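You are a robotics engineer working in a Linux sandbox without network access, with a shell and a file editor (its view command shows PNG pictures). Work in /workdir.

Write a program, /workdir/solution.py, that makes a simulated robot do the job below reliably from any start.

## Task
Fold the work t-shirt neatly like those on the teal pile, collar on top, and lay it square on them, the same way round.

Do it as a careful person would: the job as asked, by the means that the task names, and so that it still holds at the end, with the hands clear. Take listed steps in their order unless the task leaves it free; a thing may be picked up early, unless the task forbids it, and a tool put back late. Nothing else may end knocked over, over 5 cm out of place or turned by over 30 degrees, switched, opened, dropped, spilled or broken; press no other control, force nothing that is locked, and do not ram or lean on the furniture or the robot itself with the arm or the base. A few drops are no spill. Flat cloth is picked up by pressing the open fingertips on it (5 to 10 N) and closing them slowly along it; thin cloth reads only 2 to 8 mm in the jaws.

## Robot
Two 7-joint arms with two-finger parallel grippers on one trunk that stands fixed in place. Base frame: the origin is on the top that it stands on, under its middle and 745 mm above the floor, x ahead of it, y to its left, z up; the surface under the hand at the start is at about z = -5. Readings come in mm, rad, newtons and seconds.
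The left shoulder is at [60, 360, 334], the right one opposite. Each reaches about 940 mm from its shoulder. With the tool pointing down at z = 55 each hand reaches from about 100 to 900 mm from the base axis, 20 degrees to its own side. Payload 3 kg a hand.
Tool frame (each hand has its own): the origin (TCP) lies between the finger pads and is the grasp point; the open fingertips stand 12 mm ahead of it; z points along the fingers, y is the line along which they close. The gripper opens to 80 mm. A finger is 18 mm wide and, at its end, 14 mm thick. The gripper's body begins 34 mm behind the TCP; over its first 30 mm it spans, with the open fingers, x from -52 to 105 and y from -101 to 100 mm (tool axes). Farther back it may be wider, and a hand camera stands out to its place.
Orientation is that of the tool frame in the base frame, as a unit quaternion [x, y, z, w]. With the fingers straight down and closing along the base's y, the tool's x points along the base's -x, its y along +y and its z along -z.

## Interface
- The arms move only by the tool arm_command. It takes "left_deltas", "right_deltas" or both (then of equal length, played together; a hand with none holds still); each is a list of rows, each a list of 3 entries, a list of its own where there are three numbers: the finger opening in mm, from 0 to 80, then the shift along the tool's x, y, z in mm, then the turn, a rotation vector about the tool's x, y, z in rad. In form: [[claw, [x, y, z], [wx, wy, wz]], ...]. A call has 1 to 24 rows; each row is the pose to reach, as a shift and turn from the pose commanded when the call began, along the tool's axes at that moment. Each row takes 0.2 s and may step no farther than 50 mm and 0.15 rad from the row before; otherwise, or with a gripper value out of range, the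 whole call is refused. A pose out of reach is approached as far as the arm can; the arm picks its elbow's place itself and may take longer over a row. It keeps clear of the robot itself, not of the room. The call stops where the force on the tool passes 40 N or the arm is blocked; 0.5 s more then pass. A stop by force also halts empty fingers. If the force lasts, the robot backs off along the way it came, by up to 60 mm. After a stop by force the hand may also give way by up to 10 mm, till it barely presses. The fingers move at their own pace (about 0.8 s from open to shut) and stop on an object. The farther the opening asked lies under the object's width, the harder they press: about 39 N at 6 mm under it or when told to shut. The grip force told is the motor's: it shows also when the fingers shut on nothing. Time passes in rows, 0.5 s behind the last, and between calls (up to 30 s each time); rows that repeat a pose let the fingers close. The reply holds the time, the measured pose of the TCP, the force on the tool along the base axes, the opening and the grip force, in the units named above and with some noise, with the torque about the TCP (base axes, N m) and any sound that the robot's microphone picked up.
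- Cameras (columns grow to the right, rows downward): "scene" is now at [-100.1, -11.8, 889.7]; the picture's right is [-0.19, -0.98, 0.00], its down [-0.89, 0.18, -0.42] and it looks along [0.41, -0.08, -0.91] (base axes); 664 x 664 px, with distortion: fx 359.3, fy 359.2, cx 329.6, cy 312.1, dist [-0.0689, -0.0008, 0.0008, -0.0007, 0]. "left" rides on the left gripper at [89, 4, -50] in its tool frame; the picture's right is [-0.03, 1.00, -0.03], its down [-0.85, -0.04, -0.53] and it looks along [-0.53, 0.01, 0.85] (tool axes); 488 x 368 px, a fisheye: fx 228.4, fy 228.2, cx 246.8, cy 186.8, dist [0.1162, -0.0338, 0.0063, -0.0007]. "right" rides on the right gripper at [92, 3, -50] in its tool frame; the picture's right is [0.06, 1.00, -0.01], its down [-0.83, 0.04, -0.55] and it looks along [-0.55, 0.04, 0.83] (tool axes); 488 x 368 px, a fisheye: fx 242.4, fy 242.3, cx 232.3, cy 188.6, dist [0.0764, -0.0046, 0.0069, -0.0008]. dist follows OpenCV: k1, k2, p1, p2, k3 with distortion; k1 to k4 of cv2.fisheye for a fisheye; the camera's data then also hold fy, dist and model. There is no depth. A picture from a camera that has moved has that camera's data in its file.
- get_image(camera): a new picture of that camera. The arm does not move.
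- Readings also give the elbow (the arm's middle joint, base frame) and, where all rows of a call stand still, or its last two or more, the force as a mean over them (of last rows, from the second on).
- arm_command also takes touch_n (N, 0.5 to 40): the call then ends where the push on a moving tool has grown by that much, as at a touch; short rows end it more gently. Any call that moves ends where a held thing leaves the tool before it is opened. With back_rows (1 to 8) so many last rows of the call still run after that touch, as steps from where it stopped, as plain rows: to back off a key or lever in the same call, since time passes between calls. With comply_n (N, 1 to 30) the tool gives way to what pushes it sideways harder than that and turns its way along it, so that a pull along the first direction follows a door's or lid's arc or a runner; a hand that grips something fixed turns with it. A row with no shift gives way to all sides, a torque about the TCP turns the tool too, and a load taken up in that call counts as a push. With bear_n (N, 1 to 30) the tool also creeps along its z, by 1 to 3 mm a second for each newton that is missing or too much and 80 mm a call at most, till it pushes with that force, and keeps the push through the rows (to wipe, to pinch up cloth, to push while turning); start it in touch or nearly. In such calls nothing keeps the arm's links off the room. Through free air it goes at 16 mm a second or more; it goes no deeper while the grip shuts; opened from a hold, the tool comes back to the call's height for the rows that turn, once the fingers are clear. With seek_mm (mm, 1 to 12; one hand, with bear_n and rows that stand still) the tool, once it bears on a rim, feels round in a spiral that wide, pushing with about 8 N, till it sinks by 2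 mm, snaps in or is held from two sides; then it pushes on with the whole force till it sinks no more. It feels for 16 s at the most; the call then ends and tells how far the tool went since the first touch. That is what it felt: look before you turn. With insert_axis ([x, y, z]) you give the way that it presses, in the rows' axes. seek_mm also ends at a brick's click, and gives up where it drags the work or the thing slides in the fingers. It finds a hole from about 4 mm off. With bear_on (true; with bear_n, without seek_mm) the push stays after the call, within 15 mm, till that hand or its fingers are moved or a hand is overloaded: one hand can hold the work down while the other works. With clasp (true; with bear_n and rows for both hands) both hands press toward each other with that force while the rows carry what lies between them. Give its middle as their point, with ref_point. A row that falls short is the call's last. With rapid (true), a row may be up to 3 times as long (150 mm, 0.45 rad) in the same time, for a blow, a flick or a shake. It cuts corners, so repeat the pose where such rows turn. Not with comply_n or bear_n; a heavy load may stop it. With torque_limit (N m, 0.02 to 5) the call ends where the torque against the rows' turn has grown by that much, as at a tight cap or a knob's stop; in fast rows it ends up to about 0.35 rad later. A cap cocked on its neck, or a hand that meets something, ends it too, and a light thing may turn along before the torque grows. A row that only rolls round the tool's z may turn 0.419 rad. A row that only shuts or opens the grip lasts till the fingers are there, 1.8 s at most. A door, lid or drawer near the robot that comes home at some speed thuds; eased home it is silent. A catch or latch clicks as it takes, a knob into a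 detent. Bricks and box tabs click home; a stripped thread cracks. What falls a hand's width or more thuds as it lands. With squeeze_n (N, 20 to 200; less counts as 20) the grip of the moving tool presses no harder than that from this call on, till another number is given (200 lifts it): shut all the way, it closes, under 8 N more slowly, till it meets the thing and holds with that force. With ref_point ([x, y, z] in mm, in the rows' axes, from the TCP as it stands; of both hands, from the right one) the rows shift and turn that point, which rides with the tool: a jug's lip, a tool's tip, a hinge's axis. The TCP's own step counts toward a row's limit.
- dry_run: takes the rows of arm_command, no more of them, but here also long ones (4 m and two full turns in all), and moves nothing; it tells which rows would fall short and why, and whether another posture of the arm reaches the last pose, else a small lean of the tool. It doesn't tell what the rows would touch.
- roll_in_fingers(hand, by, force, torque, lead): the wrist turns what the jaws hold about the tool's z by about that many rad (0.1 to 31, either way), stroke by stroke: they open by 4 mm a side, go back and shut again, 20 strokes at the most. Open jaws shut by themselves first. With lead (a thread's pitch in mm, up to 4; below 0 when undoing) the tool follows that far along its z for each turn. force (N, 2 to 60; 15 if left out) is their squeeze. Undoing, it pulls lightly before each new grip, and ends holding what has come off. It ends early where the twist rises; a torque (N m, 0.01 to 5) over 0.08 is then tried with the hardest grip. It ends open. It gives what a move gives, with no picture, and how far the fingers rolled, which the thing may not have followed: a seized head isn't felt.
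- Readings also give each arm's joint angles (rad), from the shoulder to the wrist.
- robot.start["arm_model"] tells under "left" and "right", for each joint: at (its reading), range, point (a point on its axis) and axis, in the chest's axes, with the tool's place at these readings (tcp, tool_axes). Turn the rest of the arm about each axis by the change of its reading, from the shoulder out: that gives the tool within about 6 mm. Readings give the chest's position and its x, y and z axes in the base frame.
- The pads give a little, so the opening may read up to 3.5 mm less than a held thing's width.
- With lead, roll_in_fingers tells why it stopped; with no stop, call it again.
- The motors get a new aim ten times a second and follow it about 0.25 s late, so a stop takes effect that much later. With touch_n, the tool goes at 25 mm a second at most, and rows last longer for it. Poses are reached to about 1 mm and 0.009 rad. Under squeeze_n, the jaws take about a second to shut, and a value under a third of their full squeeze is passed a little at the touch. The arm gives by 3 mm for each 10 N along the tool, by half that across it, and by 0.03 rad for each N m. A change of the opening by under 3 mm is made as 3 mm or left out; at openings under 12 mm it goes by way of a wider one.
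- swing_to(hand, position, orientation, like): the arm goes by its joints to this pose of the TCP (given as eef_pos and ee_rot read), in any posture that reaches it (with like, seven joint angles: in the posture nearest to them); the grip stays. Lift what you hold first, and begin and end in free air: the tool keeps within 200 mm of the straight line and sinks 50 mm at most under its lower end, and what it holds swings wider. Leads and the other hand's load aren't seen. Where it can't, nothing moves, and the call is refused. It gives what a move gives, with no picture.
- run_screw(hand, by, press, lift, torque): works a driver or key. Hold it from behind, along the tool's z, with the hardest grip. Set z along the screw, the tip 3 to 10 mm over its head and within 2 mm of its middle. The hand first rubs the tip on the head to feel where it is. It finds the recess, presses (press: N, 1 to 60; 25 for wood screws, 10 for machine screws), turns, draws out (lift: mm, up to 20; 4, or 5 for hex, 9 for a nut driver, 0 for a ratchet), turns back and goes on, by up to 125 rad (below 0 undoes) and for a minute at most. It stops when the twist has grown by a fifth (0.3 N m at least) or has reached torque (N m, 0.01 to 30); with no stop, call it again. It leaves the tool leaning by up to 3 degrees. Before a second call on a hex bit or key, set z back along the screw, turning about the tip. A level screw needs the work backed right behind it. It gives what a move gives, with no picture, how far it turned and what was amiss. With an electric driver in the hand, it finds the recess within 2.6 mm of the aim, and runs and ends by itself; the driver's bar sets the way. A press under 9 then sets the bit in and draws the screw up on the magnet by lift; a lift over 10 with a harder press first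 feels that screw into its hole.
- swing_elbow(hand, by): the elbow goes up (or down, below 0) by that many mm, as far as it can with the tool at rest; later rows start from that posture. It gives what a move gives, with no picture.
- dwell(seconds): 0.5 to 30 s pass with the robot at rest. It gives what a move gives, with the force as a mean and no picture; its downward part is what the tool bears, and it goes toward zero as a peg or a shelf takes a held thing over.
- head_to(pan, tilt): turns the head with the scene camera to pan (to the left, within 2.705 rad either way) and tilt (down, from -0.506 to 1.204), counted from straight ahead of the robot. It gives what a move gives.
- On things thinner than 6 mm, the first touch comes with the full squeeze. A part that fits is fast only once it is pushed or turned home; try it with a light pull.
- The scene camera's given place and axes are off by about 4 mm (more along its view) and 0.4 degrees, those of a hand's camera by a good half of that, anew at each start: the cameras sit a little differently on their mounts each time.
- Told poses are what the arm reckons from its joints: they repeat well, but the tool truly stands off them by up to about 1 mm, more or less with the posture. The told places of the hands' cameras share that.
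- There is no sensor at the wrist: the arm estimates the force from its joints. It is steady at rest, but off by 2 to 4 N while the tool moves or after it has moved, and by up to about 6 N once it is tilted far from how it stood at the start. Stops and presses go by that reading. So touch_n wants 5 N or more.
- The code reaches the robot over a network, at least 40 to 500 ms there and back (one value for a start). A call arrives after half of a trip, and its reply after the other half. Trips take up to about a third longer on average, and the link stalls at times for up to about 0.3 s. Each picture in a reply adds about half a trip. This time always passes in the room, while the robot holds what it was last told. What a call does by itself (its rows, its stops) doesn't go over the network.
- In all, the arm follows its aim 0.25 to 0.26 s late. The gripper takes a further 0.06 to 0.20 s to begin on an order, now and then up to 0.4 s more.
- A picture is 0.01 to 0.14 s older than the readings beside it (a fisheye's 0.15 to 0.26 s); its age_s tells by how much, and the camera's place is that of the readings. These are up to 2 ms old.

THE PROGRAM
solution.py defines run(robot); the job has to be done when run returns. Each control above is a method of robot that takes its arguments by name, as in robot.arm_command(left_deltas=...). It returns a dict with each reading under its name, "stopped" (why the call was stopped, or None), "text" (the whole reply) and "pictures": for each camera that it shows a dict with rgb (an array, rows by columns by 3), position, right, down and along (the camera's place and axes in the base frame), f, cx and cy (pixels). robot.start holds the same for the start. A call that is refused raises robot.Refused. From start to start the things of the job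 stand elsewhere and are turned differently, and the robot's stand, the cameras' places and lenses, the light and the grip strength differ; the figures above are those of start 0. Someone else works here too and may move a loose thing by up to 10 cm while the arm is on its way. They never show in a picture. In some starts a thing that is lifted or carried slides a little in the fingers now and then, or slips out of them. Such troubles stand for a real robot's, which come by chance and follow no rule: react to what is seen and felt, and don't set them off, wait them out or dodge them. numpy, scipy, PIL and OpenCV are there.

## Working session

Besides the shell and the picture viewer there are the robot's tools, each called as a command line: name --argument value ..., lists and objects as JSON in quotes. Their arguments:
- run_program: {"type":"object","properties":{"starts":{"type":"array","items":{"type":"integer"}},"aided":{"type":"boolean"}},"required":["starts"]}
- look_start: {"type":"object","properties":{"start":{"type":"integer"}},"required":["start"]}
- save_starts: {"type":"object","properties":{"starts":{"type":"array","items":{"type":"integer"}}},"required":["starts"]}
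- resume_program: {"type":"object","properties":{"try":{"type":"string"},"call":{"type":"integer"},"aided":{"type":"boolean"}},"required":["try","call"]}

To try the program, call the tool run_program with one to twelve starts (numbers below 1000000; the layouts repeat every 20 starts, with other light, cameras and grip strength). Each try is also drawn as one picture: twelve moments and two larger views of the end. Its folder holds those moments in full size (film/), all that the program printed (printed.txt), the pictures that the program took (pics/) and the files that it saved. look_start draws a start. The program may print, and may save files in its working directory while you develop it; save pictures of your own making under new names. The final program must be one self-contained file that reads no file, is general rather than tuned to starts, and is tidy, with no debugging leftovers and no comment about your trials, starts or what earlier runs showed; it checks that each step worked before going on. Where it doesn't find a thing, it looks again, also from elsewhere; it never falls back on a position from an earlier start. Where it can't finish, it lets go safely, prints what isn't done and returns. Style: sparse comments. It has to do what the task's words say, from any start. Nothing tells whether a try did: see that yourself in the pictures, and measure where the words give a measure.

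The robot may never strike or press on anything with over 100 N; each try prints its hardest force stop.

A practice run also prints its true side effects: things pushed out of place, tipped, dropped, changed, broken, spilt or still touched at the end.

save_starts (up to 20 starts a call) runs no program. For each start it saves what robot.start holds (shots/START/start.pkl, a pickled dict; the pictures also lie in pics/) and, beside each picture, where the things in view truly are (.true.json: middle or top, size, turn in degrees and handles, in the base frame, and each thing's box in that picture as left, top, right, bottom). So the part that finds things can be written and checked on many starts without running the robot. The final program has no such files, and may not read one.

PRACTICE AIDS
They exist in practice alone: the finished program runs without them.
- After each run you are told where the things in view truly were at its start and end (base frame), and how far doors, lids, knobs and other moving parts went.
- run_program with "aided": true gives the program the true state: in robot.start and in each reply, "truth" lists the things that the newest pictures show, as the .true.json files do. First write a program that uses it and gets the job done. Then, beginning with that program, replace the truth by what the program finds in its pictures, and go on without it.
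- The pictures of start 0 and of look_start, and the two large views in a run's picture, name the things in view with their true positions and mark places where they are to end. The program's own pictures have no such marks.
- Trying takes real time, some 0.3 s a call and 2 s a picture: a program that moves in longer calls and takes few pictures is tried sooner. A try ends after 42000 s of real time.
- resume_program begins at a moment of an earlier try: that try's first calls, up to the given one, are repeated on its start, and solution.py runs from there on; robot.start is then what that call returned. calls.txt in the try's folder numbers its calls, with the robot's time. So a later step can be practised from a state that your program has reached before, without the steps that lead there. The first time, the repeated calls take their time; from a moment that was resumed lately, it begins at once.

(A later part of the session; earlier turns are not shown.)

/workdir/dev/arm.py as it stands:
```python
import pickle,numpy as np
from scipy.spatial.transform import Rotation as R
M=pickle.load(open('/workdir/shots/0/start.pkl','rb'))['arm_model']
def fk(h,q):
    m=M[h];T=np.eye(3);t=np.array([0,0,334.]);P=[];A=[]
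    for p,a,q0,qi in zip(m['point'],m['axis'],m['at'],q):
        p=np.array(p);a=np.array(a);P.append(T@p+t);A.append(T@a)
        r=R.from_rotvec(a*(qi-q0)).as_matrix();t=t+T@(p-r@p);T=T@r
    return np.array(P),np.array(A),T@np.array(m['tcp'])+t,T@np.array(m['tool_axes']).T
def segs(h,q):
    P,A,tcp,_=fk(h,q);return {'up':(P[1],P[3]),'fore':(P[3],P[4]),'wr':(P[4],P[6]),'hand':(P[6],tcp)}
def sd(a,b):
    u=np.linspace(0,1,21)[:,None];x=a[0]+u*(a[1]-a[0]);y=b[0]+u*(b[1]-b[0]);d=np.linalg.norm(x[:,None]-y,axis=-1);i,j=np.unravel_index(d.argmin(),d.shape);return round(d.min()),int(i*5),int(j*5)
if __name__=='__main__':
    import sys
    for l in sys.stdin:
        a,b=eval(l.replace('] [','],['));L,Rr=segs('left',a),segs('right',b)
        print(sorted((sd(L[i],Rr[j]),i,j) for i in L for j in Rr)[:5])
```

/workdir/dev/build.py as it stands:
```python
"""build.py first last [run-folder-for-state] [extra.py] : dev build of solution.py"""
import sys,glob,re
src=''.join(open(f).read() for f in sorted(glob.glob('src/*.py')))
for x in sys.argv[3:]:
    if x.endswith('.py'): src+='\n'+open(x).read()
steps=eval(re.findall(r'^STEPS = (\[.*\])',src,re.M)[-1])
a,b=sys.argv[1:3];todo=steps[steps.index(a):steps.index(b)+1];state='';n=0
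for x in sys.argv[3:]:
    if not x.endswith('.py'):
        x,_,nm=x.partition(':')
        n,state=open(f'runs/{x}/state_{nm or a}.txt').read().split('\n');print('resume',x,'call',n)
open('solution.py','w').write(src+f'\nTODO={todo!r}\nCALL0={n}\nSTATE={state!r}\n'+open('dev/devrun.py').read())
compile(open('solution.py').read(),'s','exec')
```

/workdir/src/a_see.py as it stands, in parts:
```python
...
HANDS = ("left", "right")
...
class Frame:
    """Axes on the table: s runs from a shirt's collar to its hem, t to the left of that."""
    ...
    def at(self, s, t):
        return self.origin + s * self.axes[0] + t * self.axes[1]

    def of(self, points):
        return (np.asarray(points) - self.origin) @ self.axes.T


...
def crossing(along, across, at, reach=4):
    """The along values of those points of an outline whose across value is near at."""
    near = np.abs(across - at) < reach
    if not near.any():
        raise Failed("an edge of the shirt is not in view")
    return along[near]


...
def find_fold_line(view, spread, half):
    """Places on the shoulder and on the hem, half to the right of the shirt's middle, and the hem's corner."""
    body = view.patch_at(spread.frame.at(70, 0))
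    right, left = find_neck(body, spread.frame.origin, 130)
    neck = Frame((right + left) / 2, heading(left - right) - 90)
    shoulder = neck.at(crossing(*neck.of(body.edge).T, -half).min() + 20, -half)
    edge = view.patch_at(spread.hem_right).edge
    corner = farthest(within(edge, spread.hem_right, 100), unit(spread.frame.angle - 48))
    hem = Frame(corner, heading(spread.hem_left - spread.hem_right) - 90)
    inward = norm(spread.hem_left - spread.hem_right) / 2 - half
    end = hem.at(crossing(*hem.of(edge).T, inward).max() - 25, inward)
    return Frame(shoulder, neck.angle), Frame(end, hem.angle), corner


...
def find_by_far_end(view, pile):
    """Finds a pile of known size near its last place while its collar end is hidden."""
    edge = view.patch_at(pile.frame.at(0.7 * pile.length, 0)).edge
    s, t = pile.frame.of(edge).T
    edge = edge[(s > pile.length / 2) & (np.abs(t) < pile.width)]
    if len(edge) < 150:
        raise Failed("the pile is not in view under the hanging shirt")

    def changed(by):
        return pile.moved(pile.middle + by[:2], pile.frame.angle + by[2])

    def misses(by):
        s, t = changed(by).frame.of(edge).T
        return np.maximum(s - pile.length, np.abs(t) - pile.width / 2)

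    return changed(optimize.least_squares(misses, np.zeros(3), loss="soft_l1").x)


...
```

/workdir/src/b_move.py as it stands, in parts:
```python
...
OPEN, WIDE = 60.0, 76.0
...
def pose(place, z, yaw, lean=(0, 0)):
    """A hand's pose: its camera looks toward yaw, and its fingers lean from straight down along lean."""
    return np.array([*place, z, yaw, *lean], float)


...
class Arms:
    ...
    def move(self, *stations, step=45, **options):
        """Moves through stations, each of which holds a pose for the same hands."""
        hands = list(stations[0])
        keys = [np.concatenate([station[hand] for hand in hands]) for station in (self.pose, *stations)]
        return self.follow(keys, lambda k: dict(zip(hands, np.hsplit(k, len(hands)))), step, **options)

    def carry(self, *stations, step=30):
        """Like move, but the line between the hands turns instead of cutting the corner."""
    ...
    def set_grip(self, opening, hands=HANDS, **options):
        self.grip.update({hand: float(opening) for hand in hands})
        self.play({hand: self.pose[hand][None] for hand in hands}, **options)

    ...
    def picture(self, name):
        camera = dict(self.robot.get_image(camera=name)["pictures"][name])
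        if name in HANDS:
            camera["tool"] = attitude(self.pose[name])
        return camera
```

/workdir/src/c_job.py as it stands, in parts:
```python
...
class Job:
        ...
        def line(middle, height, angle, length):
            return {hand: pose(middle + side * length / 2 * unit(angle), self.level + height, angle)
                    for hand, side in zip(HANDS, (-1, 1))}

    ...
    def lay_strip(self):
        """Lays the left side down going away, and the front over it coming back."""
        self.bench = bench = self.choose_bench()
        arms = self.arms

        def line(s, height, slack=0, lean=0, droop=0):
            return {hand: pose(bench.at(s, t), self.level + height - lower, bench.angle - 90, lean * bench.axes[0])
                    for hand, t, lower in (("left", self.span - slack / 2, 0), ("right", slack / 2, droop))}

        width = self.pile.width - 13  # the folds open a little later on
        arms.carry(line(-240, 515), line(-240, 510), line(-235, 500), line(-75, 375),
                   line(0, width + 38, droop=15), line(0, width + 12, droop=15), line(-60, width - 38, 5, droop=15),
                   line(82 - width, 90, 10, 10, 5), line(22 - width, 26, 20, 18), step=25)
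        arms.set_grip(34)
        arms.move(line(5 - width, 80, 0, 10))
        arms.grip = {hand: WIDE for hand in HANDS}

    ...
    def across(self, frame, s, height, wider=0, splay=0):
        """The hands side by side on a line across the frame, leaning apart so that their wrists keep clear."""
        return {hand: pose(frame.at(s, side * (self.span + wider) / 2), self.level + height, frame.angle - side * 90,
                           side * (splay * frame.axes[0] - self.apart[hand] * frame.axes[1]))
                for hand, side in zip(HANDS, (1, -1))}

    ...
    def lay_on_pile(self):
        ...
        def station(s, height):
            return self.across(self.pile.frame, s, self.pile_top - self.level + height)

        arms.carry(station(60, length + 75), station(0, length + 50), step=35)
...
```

View /workdir/pics/t.png

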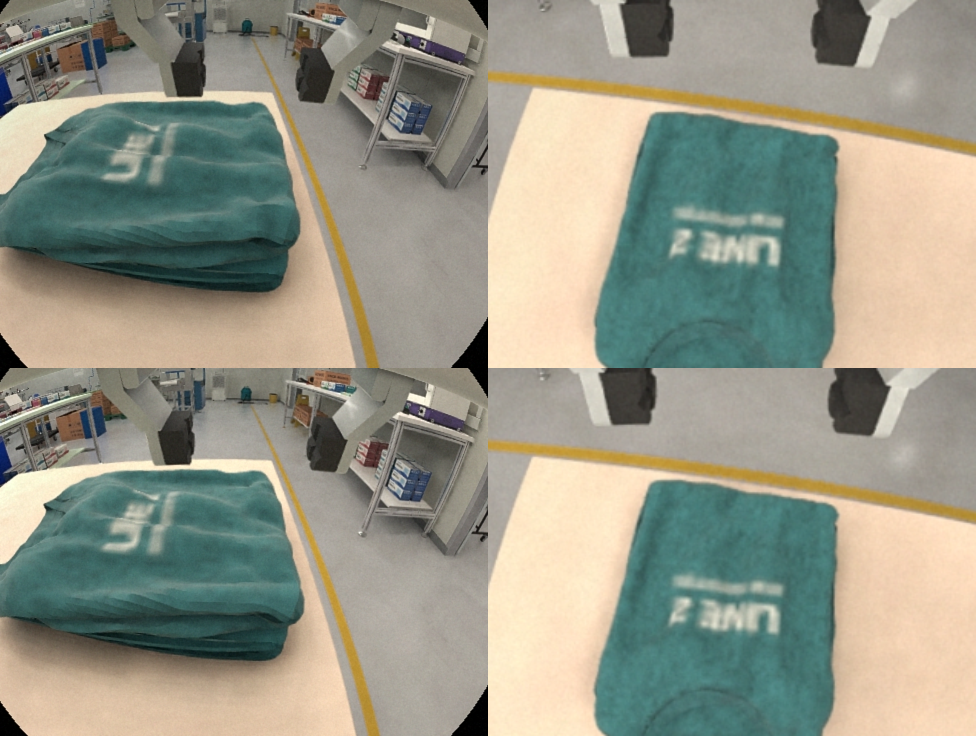

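run_program --starts '[100,101,102,103,104,105,106,107,110,114,117,119]'

```text
start 100: the program ran to its end; ended at 170 s after 78 calls; force stops 0; side effects: none; picture: runs/036_start100/film.png
truly, at the start (base frame, mm): work t-shirt middle [350.0, -5.0, 6.0], its own corners (two of the hem, then the upper outer ends) [[630.0, -169.0, -3.0], [593.0, 292.0, 9.0], [189.0, 290.0, 9.0], [269.0, -375.0, 2.0]], the middle of its top edge [124.0, -59.0, -3.0], 72% lying open; folded work t-shirt middle [416.0, 540.0, 25.0], turned 96.0 degrees; folded work t-shirt middle [411.0, 540.0, 4.0], turned 93.0 degrees
truly, at the end (base frame, mm): work t-shirt middle [438.0, 546.0, 51.0], its own corners (two of the hem, then the upper outer ends) [[338.0, 479.0, 38.0], [328.0, 608.0, 42.0], [395.0, 567.0, 59.0], [343.0, 524.0, 54.0]], the middle of its top edge [251.0, 523.0, 36.0], 29% lying open; folded work t-shirt middle [419.0, 539.0, 25.0], turned 95.0 degrees; folded work t-shirt middle [414.0, 539.0, 4.0], turned 93.0 degrees

start 101: the program ran to its end; ended at 196 s after 78 calls; force stops 0; side effects: none; picture: runs/036_start101/film.png
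truly, at the start (base frame, mm): work t-shirt middle [378.0, -30.0, 5.0], its own corners (two of the hem, then the upper outer ends) [[668.0, -173.0, -3.0], [599.0, 284.0, 8.0], [196.0, 253.0, 9.0], [323.0, -405.0, 2.0]], the middle of its top edge [156.0, -100.0, -3.0], 72% lying open; folded work t-shirt middle [402.0, 516.0, 25.0], turned 96.0 degrees; folded work t-shirt middle [398.0, 516.0, 4.0], turned 93.0 degrees
truly, at the end (base frame, mm): work t-shirt middle [421.0, 523.0, 50.0], its own corners (two of the hem, then the upper outer ends) [[290.0, 443.0, 43.0], [284.0, 571.0, 39.0], [353.0, 539.0, 43.0], [334.0, 542.0, 67.0]], the middle of its top edge [244.0, 500.0, 36.0], 29% lying open; folded work t-shirt middle [406.0, 512.0, 25.0], turned 97.0 degrees; folded work t-shirt middle [402.0, 511.0, 4.0], turned 94.0 degrees

start 102: the program ran to its end; ended at 155 s after 73 calls; force stops 0; side effects: none; picture: runs/036_start102/film.png
truly, at the start (base frame, mm): work t-shirt middle [386.0, -30.0, 4.0], its own corners (two of the hem, then the upper outer ends) [[627.0, -246.0, -4.0], [683.0, 213.0, 7.0], [287.0, 292.0, 8.0], [232.0, -376.0, 1.0]], the middle of its top edge [153.0, -37.0, -4.0], 72% lying open; folded work t-shirt middle [478.0, 484.0, 23.0], turned 72.0 degrees; folded work t-shirt middle [477.0, 496.0, 3.0], turned 69.0 degrees
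truly, at the end (base frame, mm): work t-shirt middle [489.0, 479.0, 49.0], its own corners (two of the hem, then the upper outer ends) [[370.0, 463.0, 36.0], [403.0, 584.0, 37.0], [436.0, 536.0, 40.0], [401.0, 519.0, 56.0]], the middle of its top edge [311.0, 523.0, 35.0], 29% lying open; folded work t-shirt middle [478.0, 481.0, 23.0], turned 72.0 degrees; folded work t-shirt middle [477.0, 493.0, 3.0], turned 70.0 degrees

start 103: the program ran to its end; ended at 169 s after 79 calls; force stops 0; side effects: none; picture: runs/036_start103/film.png
truly, at the start (base frame, mm): work t-shirt middle [409.0, -31.0, 4.0], its own corners (two of the hem, then the upper outer ends) [[659.0, -237.0, -4.0], [696.0, 224.0, 7.0], [297.0, 287.0, 8.0], [269.0, -382.0, 1.0]], the middle of its top edge [177.0, -48.0, -4.0], 72% lying open; folded work t-shirt middle [538.0, 483.0, 24.0], turned 85.0 degrees; folded work t-shirt middle [532.0, 491.0, 3.0], turned 83.0 degrees
truly, at the end (base frame, mm): work t-shirt middle [553.0, 482.0, 49.0], its own corners (two of the hem, then the upper outer ends) [[410.0, 416.0, 43.0], [430.0, 541.0, 40.0], [509.0, 488.0, 59.0], [472.0, 521.0, 64.0]], the middle of its top edge [371.0, 487.0, 35.0], 29% lying open; folded work t-shirt middle [542.0, 480.0, 24.0], turned 86.0 degrees; folded work t-shirt middle [538.0, 486.0, 3.0], turned 84.0 degrees

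start 104: the program ran to its end; ended at 151 s after 74 calls; force stops 0; side effects: none; picture: runs/036_start104/film.png
truly, at the start (base frame, mm): work t-shirt middle [389.0, -60.0, 1.0], its own corners (two of the hem, then the upper outer ends) [[634.0, -272.0, -8.0], [683.0, 188.0, 4.0], [286.0, 260.0, 4.0], [241.0, -408.0, -2.0]], the middle of its top edge [156.0, -71.0, -8.0], 72% lying open; folded work t-shirt middle [458.0, 510.0, 20.0], turned 86.0 degrees; folded work t-shirt middle [454.0, 513.0, 0.0], turned 84.0 degrees
truly, at the end (base frame, mm): work t-shirt middle [476.0, 503.0, 46.0], its own corners (two of the hem, then the upper outer ends) [[324.0, 419.0, 42.0], [338.0, 568.0, 38.0], [429.0, 527.0, 51.0], [390.0, 499.0, 42.0]], the middle of its top edge [296.0, 518.0, 32.0], 30% lying open; folded work t-shirt middle [462.0, 505.0, 20.0], turned 87.0 degrees; folded work t-shirt middle [458.0, 507.0, 0.0], turned 85.0 degrees

start 105: the program ran to its end; ended at 169 s after 78 calls; force stops 0; side effects: none; picture: runs/036_start105/film.png
truly, at the start (base frame, mm): work t-shirt middle [425.0, -44.0, 9.0], its own corners (two of the hem, then the upper outer ends) [[667.0, -260.0, 1.0], [722.0, 200.0, 12.0], [326.0, 277.0, 13.0], [272.0, -390.0, 5.0]], the middle of its top edge [192.0, -52.0, 1.0], 72% lying open; folded work t-shirt middle [520.0, 510.0, 28.0], turned 90.0 degrees; folded work t-shirt middle [515.0, 509.0, 8.0], turned 88.0 degrees
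truly, at the end (base frame, mm): work t-shirt middle [551.0, 513.0, 53.0], its own corners (two of the hem, then the upper outer ends) [[430.0, 449.0, 47.0], [401.0, 573.0, 43.0], [478.0, 519.0, 51.0], [465.0, 541.0, 71.0]], the middle of its top edge [372.0, 501.0, 40.0], 27% lying open; folded work t-shirt middle [530.0, 507.0, 28.0], turned 91.0 degrees; folded work t-shirt middle [526.0, 507.0, 8.0], turned 89.0 degrees

start 106: the program ran to its end; ended at 158 s after 74 calls; force stops 0; side effects: none; picture: runs/036_start106/film.png
truly, at the start (base frame, mm): work t-shirt middle [380.0, -57.0, 8.0], its own corners (two of the hem, then the upper outer ends) [[639.0, -251.0, -1.0], [656.0, 211.0, 11.0], [254.0, 256.0, 11.0], [256.0, -414.0, 4.0]], the middle of its top edge [149.0, -84.0, -1.0], 72% lying open; folded work t-shirt middle [545.0, 485.0, 27.0], turned 73.0 degrees; folded work t-shirt middle [544.0, 499.0, 6.0], turned 70.0 degrees
truly, at the end (base frame, mm): work t-shirt middle [560.0, 476.0, 51.0], its own corners (two of the hem, then the upper outer ends) [[440.0, 460.0, 46.0], [448.0, 585.0, 43.0], [505.0, 529.0, 57.0], [478.0, 522.0, 64.0]], the middle of its top edge [384.0, 521.0, 39.0], 29% lying open; folded work t-shirt middle [543.0, 480.0, 27.0], turned 74.0 degrees; folded work t-shirt middle [542.0, 495.0, 6.0], turned 71.0 degrees

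start 107: the program ran to its end; ended at 184 s after 72 calls; force stops 0; side effects: none; picture: runs/036_start107/film.png
truly, at the start (base frame, mm): work t-shirt middle [378.0, -64.0, 6.0], its own corners (two of the hem, then the upper outer ends) [[650.0, -241.0, -3.0], [635.0, 221.0, 9.0], [232.0, 238.0, 10.0], [279.0, -430.0, 2.0]], the middle of its top edge [149.0, -107.0, -3.0], 72% lying open; folded work t-shirt middle [419.0, 505.0, 25.0], turned 98.0 degrees
truly, at the end (base frame, mm): work t-shirt middle [436.0, 518.0, 49.0], its own corners (two of the hem, then the upper outer ends) [[319.0, 400.0, 40.0], [312.0, 550.0, 38.0], [359.0, 541.0, 54.0], [338.0, 500.0, 61.0]], the middle of its top edge [251.0, 482.0, 46.0], 28% lying open; folded work t-shirt middle [417.0, 504.0, 25.0], turned 99.0 degrees; folded work t-shirt middle [412.0, 507.0, 5.0], turned 97.0 degrees

start 110: the program ran to its end; ended at 154 s after 76 calls; force stops 0; side effects: none; picture: runs/036_start110/film.png
truly, at the start (base frame, mm): work t-shirt middle [402.0, -90.0, 4.0], its own corners (two of the hem, then the upper outer ends) [[706.0, -203.0, -5.0], [591.0, 245.0, 7.0], [194.0, 175.0, 7.0], [384.0, -468.0, 0.0]], the middle of its top edge [188.0, -181.0, -5.0], 72% lying open
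truly, at the end (base frame, mm): work t-shirt middle [411.0, 467.0, 49.0], its own corners (two of the hem, then the upper outer ends) [[299.0, 351.0, 45.0], [279.0, 509.0, 36.0], [331.0, 470.0, 51.0], [316.0, 437.0, 50.0]], the middle of its top edge [232.0, 417.0, 34.0], 28% lying open; folded work t-shirt middle [403.0, 460.0, 23.0], turned 103.0 degrees; folded work t-shirt middle [398.0, 461.0, 3.0], turned 101.0 degrees

start 114: the program ran to its end; ended at 189 s after 79 calls; force stops 0; side effects: none; picture: runs/036_start114/film.png
truly, at the start (base frame, mm): work t-shirt middle [399.0, 30.0, 10.0], its own corners (two of the hem, then the upper outer ends) [[683.0, -124.0, 2.0], [632.0, 335.0, 13.0], [229.0, 320.0, 14.0], [329.0, -342.0, 7.0]], the middle of its top edge [174.0, -31.0, 2.0], 72% lying open
truly, at the end (base frame, mm): work t-shirt middle [371.0, 581.0, 52.0], its own corners (two of the hem, then the upper outer ends) [[250.0, 485.0, 47.0], [222.0, 629.0, 44.0], [301.0, 595.0, 45.0], [286.0, 572.0, 62.0]], the middle of its top edge [189.0, 535.0, 41.0], 30% lying open; folded work t-shirt middle [354.0, 572.0, 29.0], turned 101.0 degrees; folded work t-shirt middle [349.0, 576.0, 9.0], turned 99.0 degrees

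start 117: the program ran to its end; ended at 152 s after 78 calls; force stops 0; side effects: none; picture: runs/036_start117/film.png
truly, at the start (base frame, mm): work t-shirt middle [352.0, -32.0, 6.0], its own corners (two of the hem, then the upper outer ends) [[658.0, -139.0, -3.0], [534.0, 307.0, 9.0], [137.0, 228.0, 9.0], [343.0, -410.0, 2.0]], the middle of its top edge [140.0, -128.0, -3.0], 72% lying open
truly, at the end (base frame, mm): work t-shirt middle [357.0, 494.0, 47.0], its own corners (two of the hem, then the upper outer ends) [[260.0, 347.0, 43.0], [206.0, 546.0, 40.0], [278.0, 487.0, 39.0], [280.0, 481.0, 58.0]], the middle of its top edge [176.0, 442.0, 36.0], 30% lying open; folded work t-shirt middle [339.0, 495.0, 25.0], turned 103.0 degrees; folded work t-shirt middle [333.0, 498.0, 4.0], turned 100.0 degrees
Not done: folding the shirt in half and laying it square on the pile: it lies 37 mm off the pile's edges

start 119: the program ran to its end; ended at 181 s after 79 calls; force stops 0; side effects: none; picture: runs/036_start119/film.png
truly, at the start (base frame, mm): work t-shirt middle [419.0, 41.0, 3.0], its own corners (two of the hem, then the upper outer ends) [[712.0, -97.0, -5.0], [635.0, 359.0, 6.0], [233.0, 321.0, 7.0], [370.0, -334.0, 0.0]], the middle of its top edge [198.0, -33.0, -5.0], 72% lying open; folded work t-shirt middle [407.0, 602.0, 23.0], turned 103.0 degrees; folded work t-shirt middle [402.0, 602.0, 2.0], turned 101.0 degrees
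truly, at the end (base frame, mm): work t-shirt middle [433.0, 606.0, 45.0], its own corners (two of the hem, then the upper outer ends) [[329.0, 530.0, 40.0], [286.0, 620.0, 38.0], [361.0, 598.0, 54.0], [338.0, 606.0, 58.0]], the middle of its top edge [253.0, 560.0, 34.0], 30% lying open; folded work t-shirt middle [417.0, 598.0, 23.0], turned 104.0 degrees; folded work t-shirt middle [412.0, 598.0, 2.0], turned 101.0 degrees
```

```bash
cd /workdir && cp solution.py dev/sol_036.py && python dev/ev2.py 6 036
```

```text
start100 pile 348 273 at [420. 545.] size 372 286 beyond box [1, 1, 9, 7] stick 8 neck -4 turn 1.8
start101 pile 348 271 at [405. 515.] size 363 277 beyond box [-3, 0, 6, -5] stick 6 neck 4 turn 0.1
start102 pile 349 272 at [477. 483.] size 368 284 beyond box [6, -6, -1, 12] stick 6 neck -14 turn 2.3
start103 pile 345 269 at [542. 483.] size 359 277 beyond box [4, -10, -1, 10] stick 14 neck -12 turn 1.1
start104 pile 349 272 at [458. 508.] size 360 295 beyond box [1, -6, 5, 15] stick 7 neck 1 turn 1.8
start105 pile 346 270 at [530. 510.] size 354 265 beyond box [-10, -3, -5, -7] stick 5 neck 1 turn 1.0
start106 pile 348 271 at [544. 480.] size 361 279 beyond box [-2, -2, -5, 11] stick 5 neck -9 turn 2.8
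start107 pile 348 271 at [419. 510.] size 366 270 beyond box [3, 0, 0, -7] stick 6 neck 2 turn 1.7
start110 pile 349 274 at [402. 463.] size 361 273 beyond box [5, -11, -3, 5] stick 7 neck -7 turn 3.1
start114 pile 349 272 at [350. 576.] size 365 289 beyond box [2, -4, 9, 9] stick 6 neck -9 turn 2.5
start117 pile 349 271 at [339. 497.] size 364 284 beyond box [7, 2, -3, 25] stick 20 neck -23 turn 1.3
start119 pile 354 275 at [418. 602.] size 374 278 beyond box [9, 0, -1, 12] stick 10 neck -3 turn 3.4
```

View /workdir/pics/t.png

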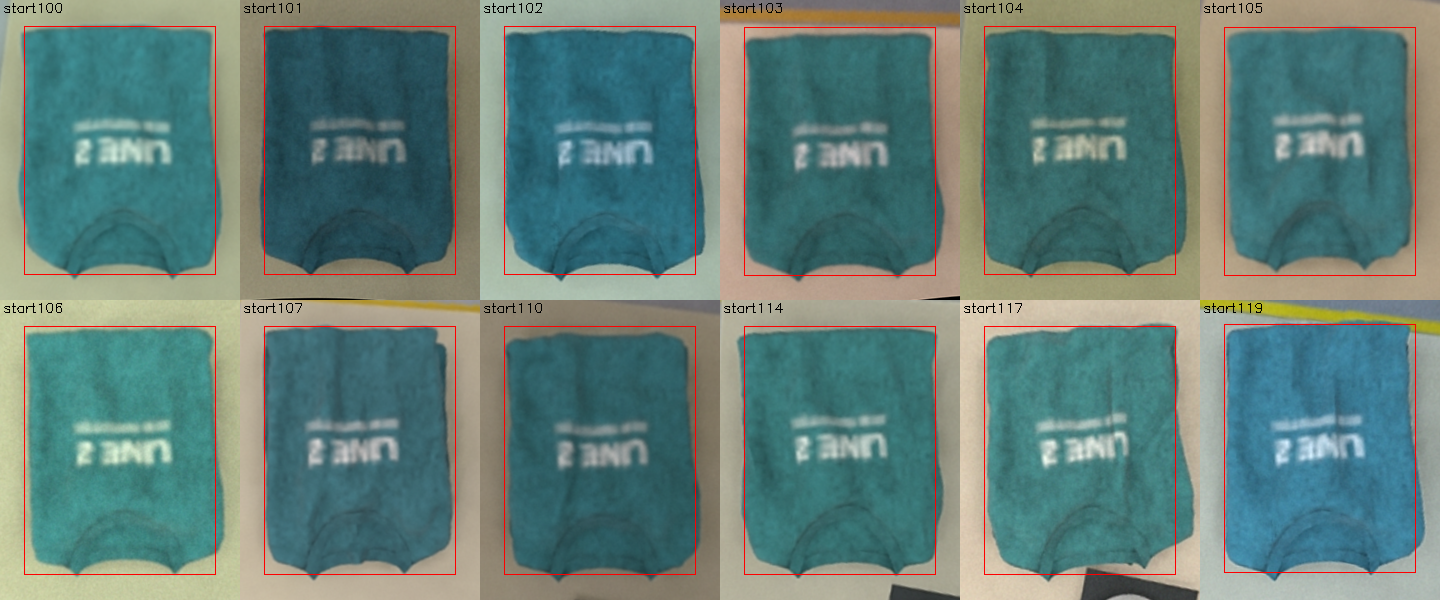

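```bash
cd /workdir && ls runs/036_start117/pics | grep png | tr '\n' ' '; sed -n '48,62p' runs/036_start117/calls.txt | cut -c1-150; python - <<'E'
import cv2,glob,numpy as np
rows=[]
for s in (117,101):
    f=sorted(glob.glob(f'runs/036_start{s}/pics/*left.png'));g=sorted(glob.glob(f'runs/036_start{s}/pics/*right.png'))
    rows.append(np.hstack([cv2.imread(x) for x in (f[6],g[-1],f[-3])]))
cv2.imwrite('pics/t.png',np.vstack(rows))
E
```

```text
000_left.png 000_right.png 000_scene.png 001_scene.png 003_left.png 005_left.png 008_left.png 013_left.png 014_right.png 020_left.png 042_left.png 043_right.png 046_left.png 054_left.png 072_left.png 088_left.png 100_left.png 48 81.1 s arm_command
49 82.1 s arm_command
50 82.9 s arm_command
51 84.4 s arm_command
52 86.0 s arm_command
53 86.7 s arm_command
54 89.9 s arm_command
55 92.9 s arm_command
56 98.1 s arm_command
57 98.2 s get_image
58 103.2 s arm_command
59 104.4 s arm_command
60 105.4 s arm_command
61 108.3 s arm_command
62 111.7 s arm_command
```

View /workdir/pics/t.png

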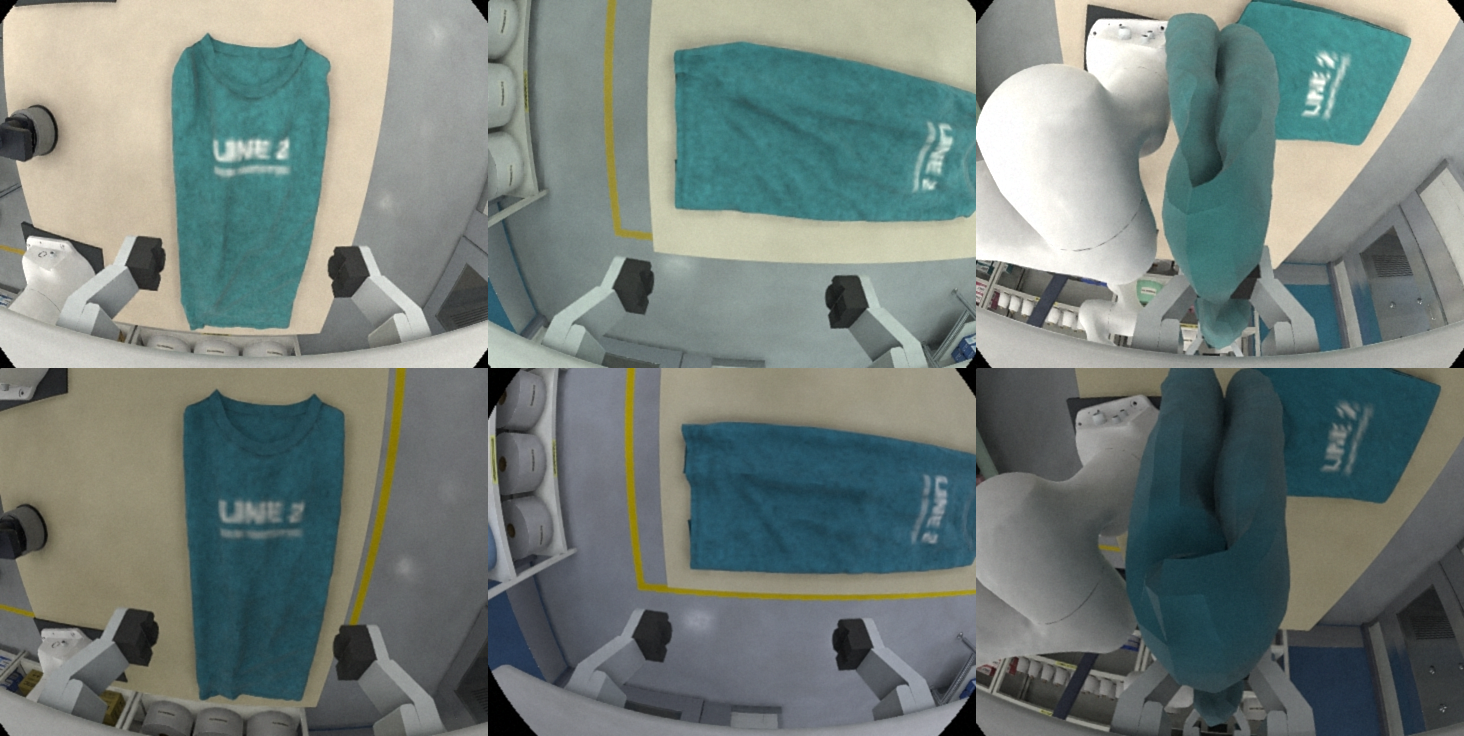

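```bash
cd /workdir && cat > /tmp/a.py <<'E'
import sys,glob,os,re;sys.path[:0]=['dev']
from arm import fk
exec(''.join(open(f).read() for f in sorted(glob.glob('src/*.py'))))
for r in sorted(glob.glob('runs/03[13]_*')):
    f=r+'/state_lay_on_pile.txt'
    if not os.path.exists(f): continue
    d=eval(open(f).read().split('\n')[1]);F=d.get('drawn',d['pile']).frame
    if F.origin[0]>270: continue
    L=open(r+'/log.txt').read().split('[lay_on_pile')[1].split('\n');l=[x for x in L[1:3] if ' arm ' in x][0]
    q=eval(re.findall(r'q(\[[^]]*\])',l)[0]);P,A,tcp,_=fk('left',q)
    print(r[5:],F.origin.round(),round(F.angle),q[:4],'caps',[F.of((P[1]+k*100*A[1])[:2]).round().tolist() for k in (-1,1)],'tcp',F.of(tcp[:2]).round())
E
python /tmp/a.py; ls runs/036_start117/film | tr '\n' ' '; python - <<'E'
import cv2,glob,numpy as np
f=sorted(glob.glob('runs/036_start117/film/*'));t=[int(x.split('_')[-1][:-5]) for x in f];k=int(np.argmin(np.abs(np.array(t)-99)))
ims=[cv2.imread(f[k])]+[cv2.imread(sorted(glob.glob(f'runs/{r}/pics/*left.png'))[i]) for r,i in (('033_start55',-5),('036_start114',-3))]
ims[0]=cv2.resize(ims[0],(368*ims[0].shape[1]//ims[0].shape[0],368));print(t[k])
cv2.imwrite('pics/t.png',np.hstack(ims))
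E
```

```text
031_start21 [235. 413.] 2 [-0.2, -1.1, -0.3, 2.6] caps [[-161.0, -146.0], [-193.0, 52.0]] tcp [ 9. 64.]
031_start27 [258. 384.] 5 [-0.1, -1.1, -0.3, 2.7] caps [[-198.0, -106.0], [-201.0, 94.0]] tcp [11. 66.]
031_start29 [206. 457.] -1 [-0.3, -1.1, -0.4, 2.6] caps [[-113.0, -194.0], [-175.0, -5.0]] tcp [ 3. 73.]
031_start30 [244. 377.] 13 [-0.2, -1.3, -0.3, 2.7] caps [[-185.0, -77.0], [-181.0, 123.0]] tcp [-7. 85.]
031_start33 [204. 459.] 1 [-0.3, -1.1, -0.4, 2.6] caps [[-119.0, -192.0], [-173.0, 0.0]] tcp [ 8. 70.]
031_start36 [224. 477.] -4 [-0.3, -1.0, -0.4, 2.6] caps [[-120.0, -221.0], [-191.0, -35.0]] tcp [ 8. 67.]
031_start37 [178. 376.] 16 [-0.3, -1.5, -0.3, 2.7] caps [[-115.0, -83.0], [-120.0, 117.0]] tcp [-5. 79.]
031_start38 [211. 347.] 17 [-0.2, -1.4, -0.2, 2.7] caps [[-151.0, -42.0], [-131.0, 157.0]] tcp [ 8. 70.]
031_start40 [246. 411.] 2 [-0.2, -1.1, -0.3, 2.6] caps [[-172.0, -143.0], [-204.0, 54.0]] tcp [-2. 66.]
033_start39 [259. 391.] 4 [-0.2, -1.1, -0.3, 2.7] caps [[-187.0, -116.0], [-213.0, 83.0]] tcp [ 1. 80.]
033_start54 [222. 388.] 13 [-0.2, -1.3, -0.3, 2.7] caps [[-166.0, -91.0], [-162.0, 109.0]] tcp [-8. 67.]
033_start55 [165. 408.] 11 [-0.4, -1.4, -0.3, 2.7] caps [[-92.0, -124.0], [-133.0, 71.0]] tcp [-10.  78.]
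00_0s.png 01_5s.png 02_17s.png 03_39s.png 04_52s.png 05_67s.png 06_81s.png 07_93s.png 08_104s.png 09_126s.png 10_143s.png 11_152s.png 104
```

View /workdir/pics/t.png

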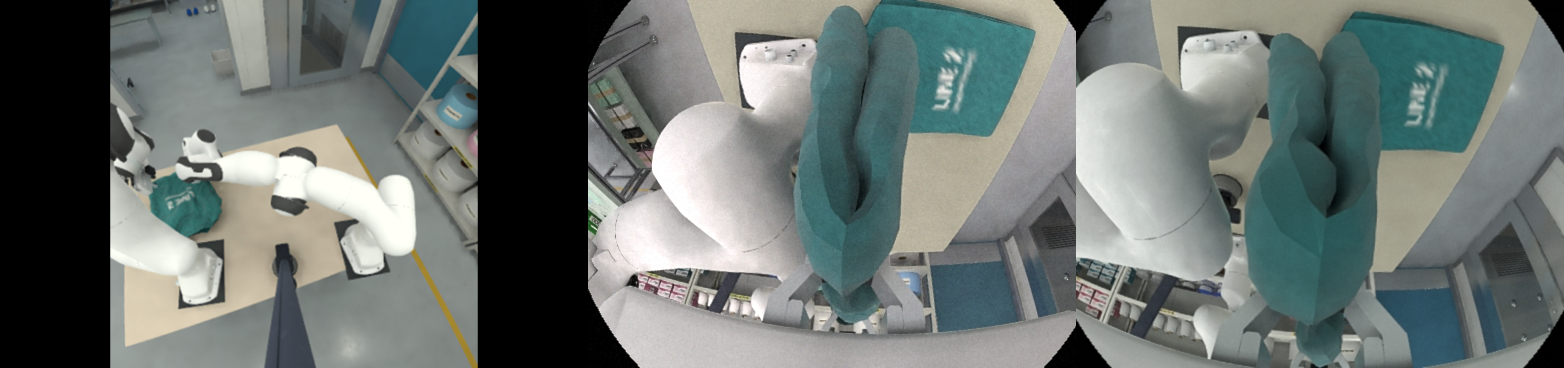

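```bash
cd /workdir && python - <<'E'
s=open('src/c_job.py').read()
a=s.index('        def line(s, height, slack');b=s.index('        arms.grip = {hand: WIDE')
s=s[:a]+'''        def track(t, inward, width, droop):
            path = [(-240, 515, 0, 0), (-240, 510, 0, 0), (-235, 500, 0, 0), (-75, 375, 0, 0),
                    (0, width + 38 - droop, 0, 0), (0, width + 12 - droop, 0, 0), (-60, width - 38 - droop, 2.5, 0),
                    (82 - width, 90 - droop / 3, 5, 10), (22 - width, 26, 10, 18), (5 - width, 80, 0, 10)]
            return [pose(bench.at(s, t + inward * slack), self.level + height, bench.angle - 90, lean * bench.axes[0])
                    for s, height, slack, lean in path]

        # Narrower than the pile, most of all at the collar: the folds open a little when the strip hangs.
        tracks = track(self.span, -1, self.pile.width - 27, 0), track(0, 1, self.pile.width - 13, 15)
        *stations, clear = (dict(zip(HANDS, poses)) for poses in zip(*tracks))
        arms.carry(*stations, step=25)
        arms.set_grip(34)
        arms.move(clear)
'''+s[b:]
s=s.replace('''            return self.across(self.pile.frame, s, self.pile_top - self.level + height)
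''','''            aim = Frame(self.pile.frame.at(0, 4), self.pile.frame.angle - 1)
            return self.across(aim, s, self.pile_top - self.level + height)

        arms.carry(self.across(Frame((420, 60), 0), 0, 430), step=35)
        arms.picture("scene")
''')
open('src/c_job.py','w').write(s)
s=open('src/a_see.py').read()
s=s.replace("crossing(*neck.of(body.edge).T, -half).min() + 20, -half)","crossing(*neck.of(body.edge).T, 5 - half).min() + 20, 5 - half)")
s=s.replace("(s > pile.length / 2) & (np.abs(t) < pile.width)]\n    if len(edge) < 150:","(s > 0.55 * pile.length) & (np.abs(t) < 0.9 * pile.width)]\n    if len(edge) < 80:")
open('src/a_see.py','w').write(s)
E
python dev/build.py survey check_packet
```

```text
(no output)
```

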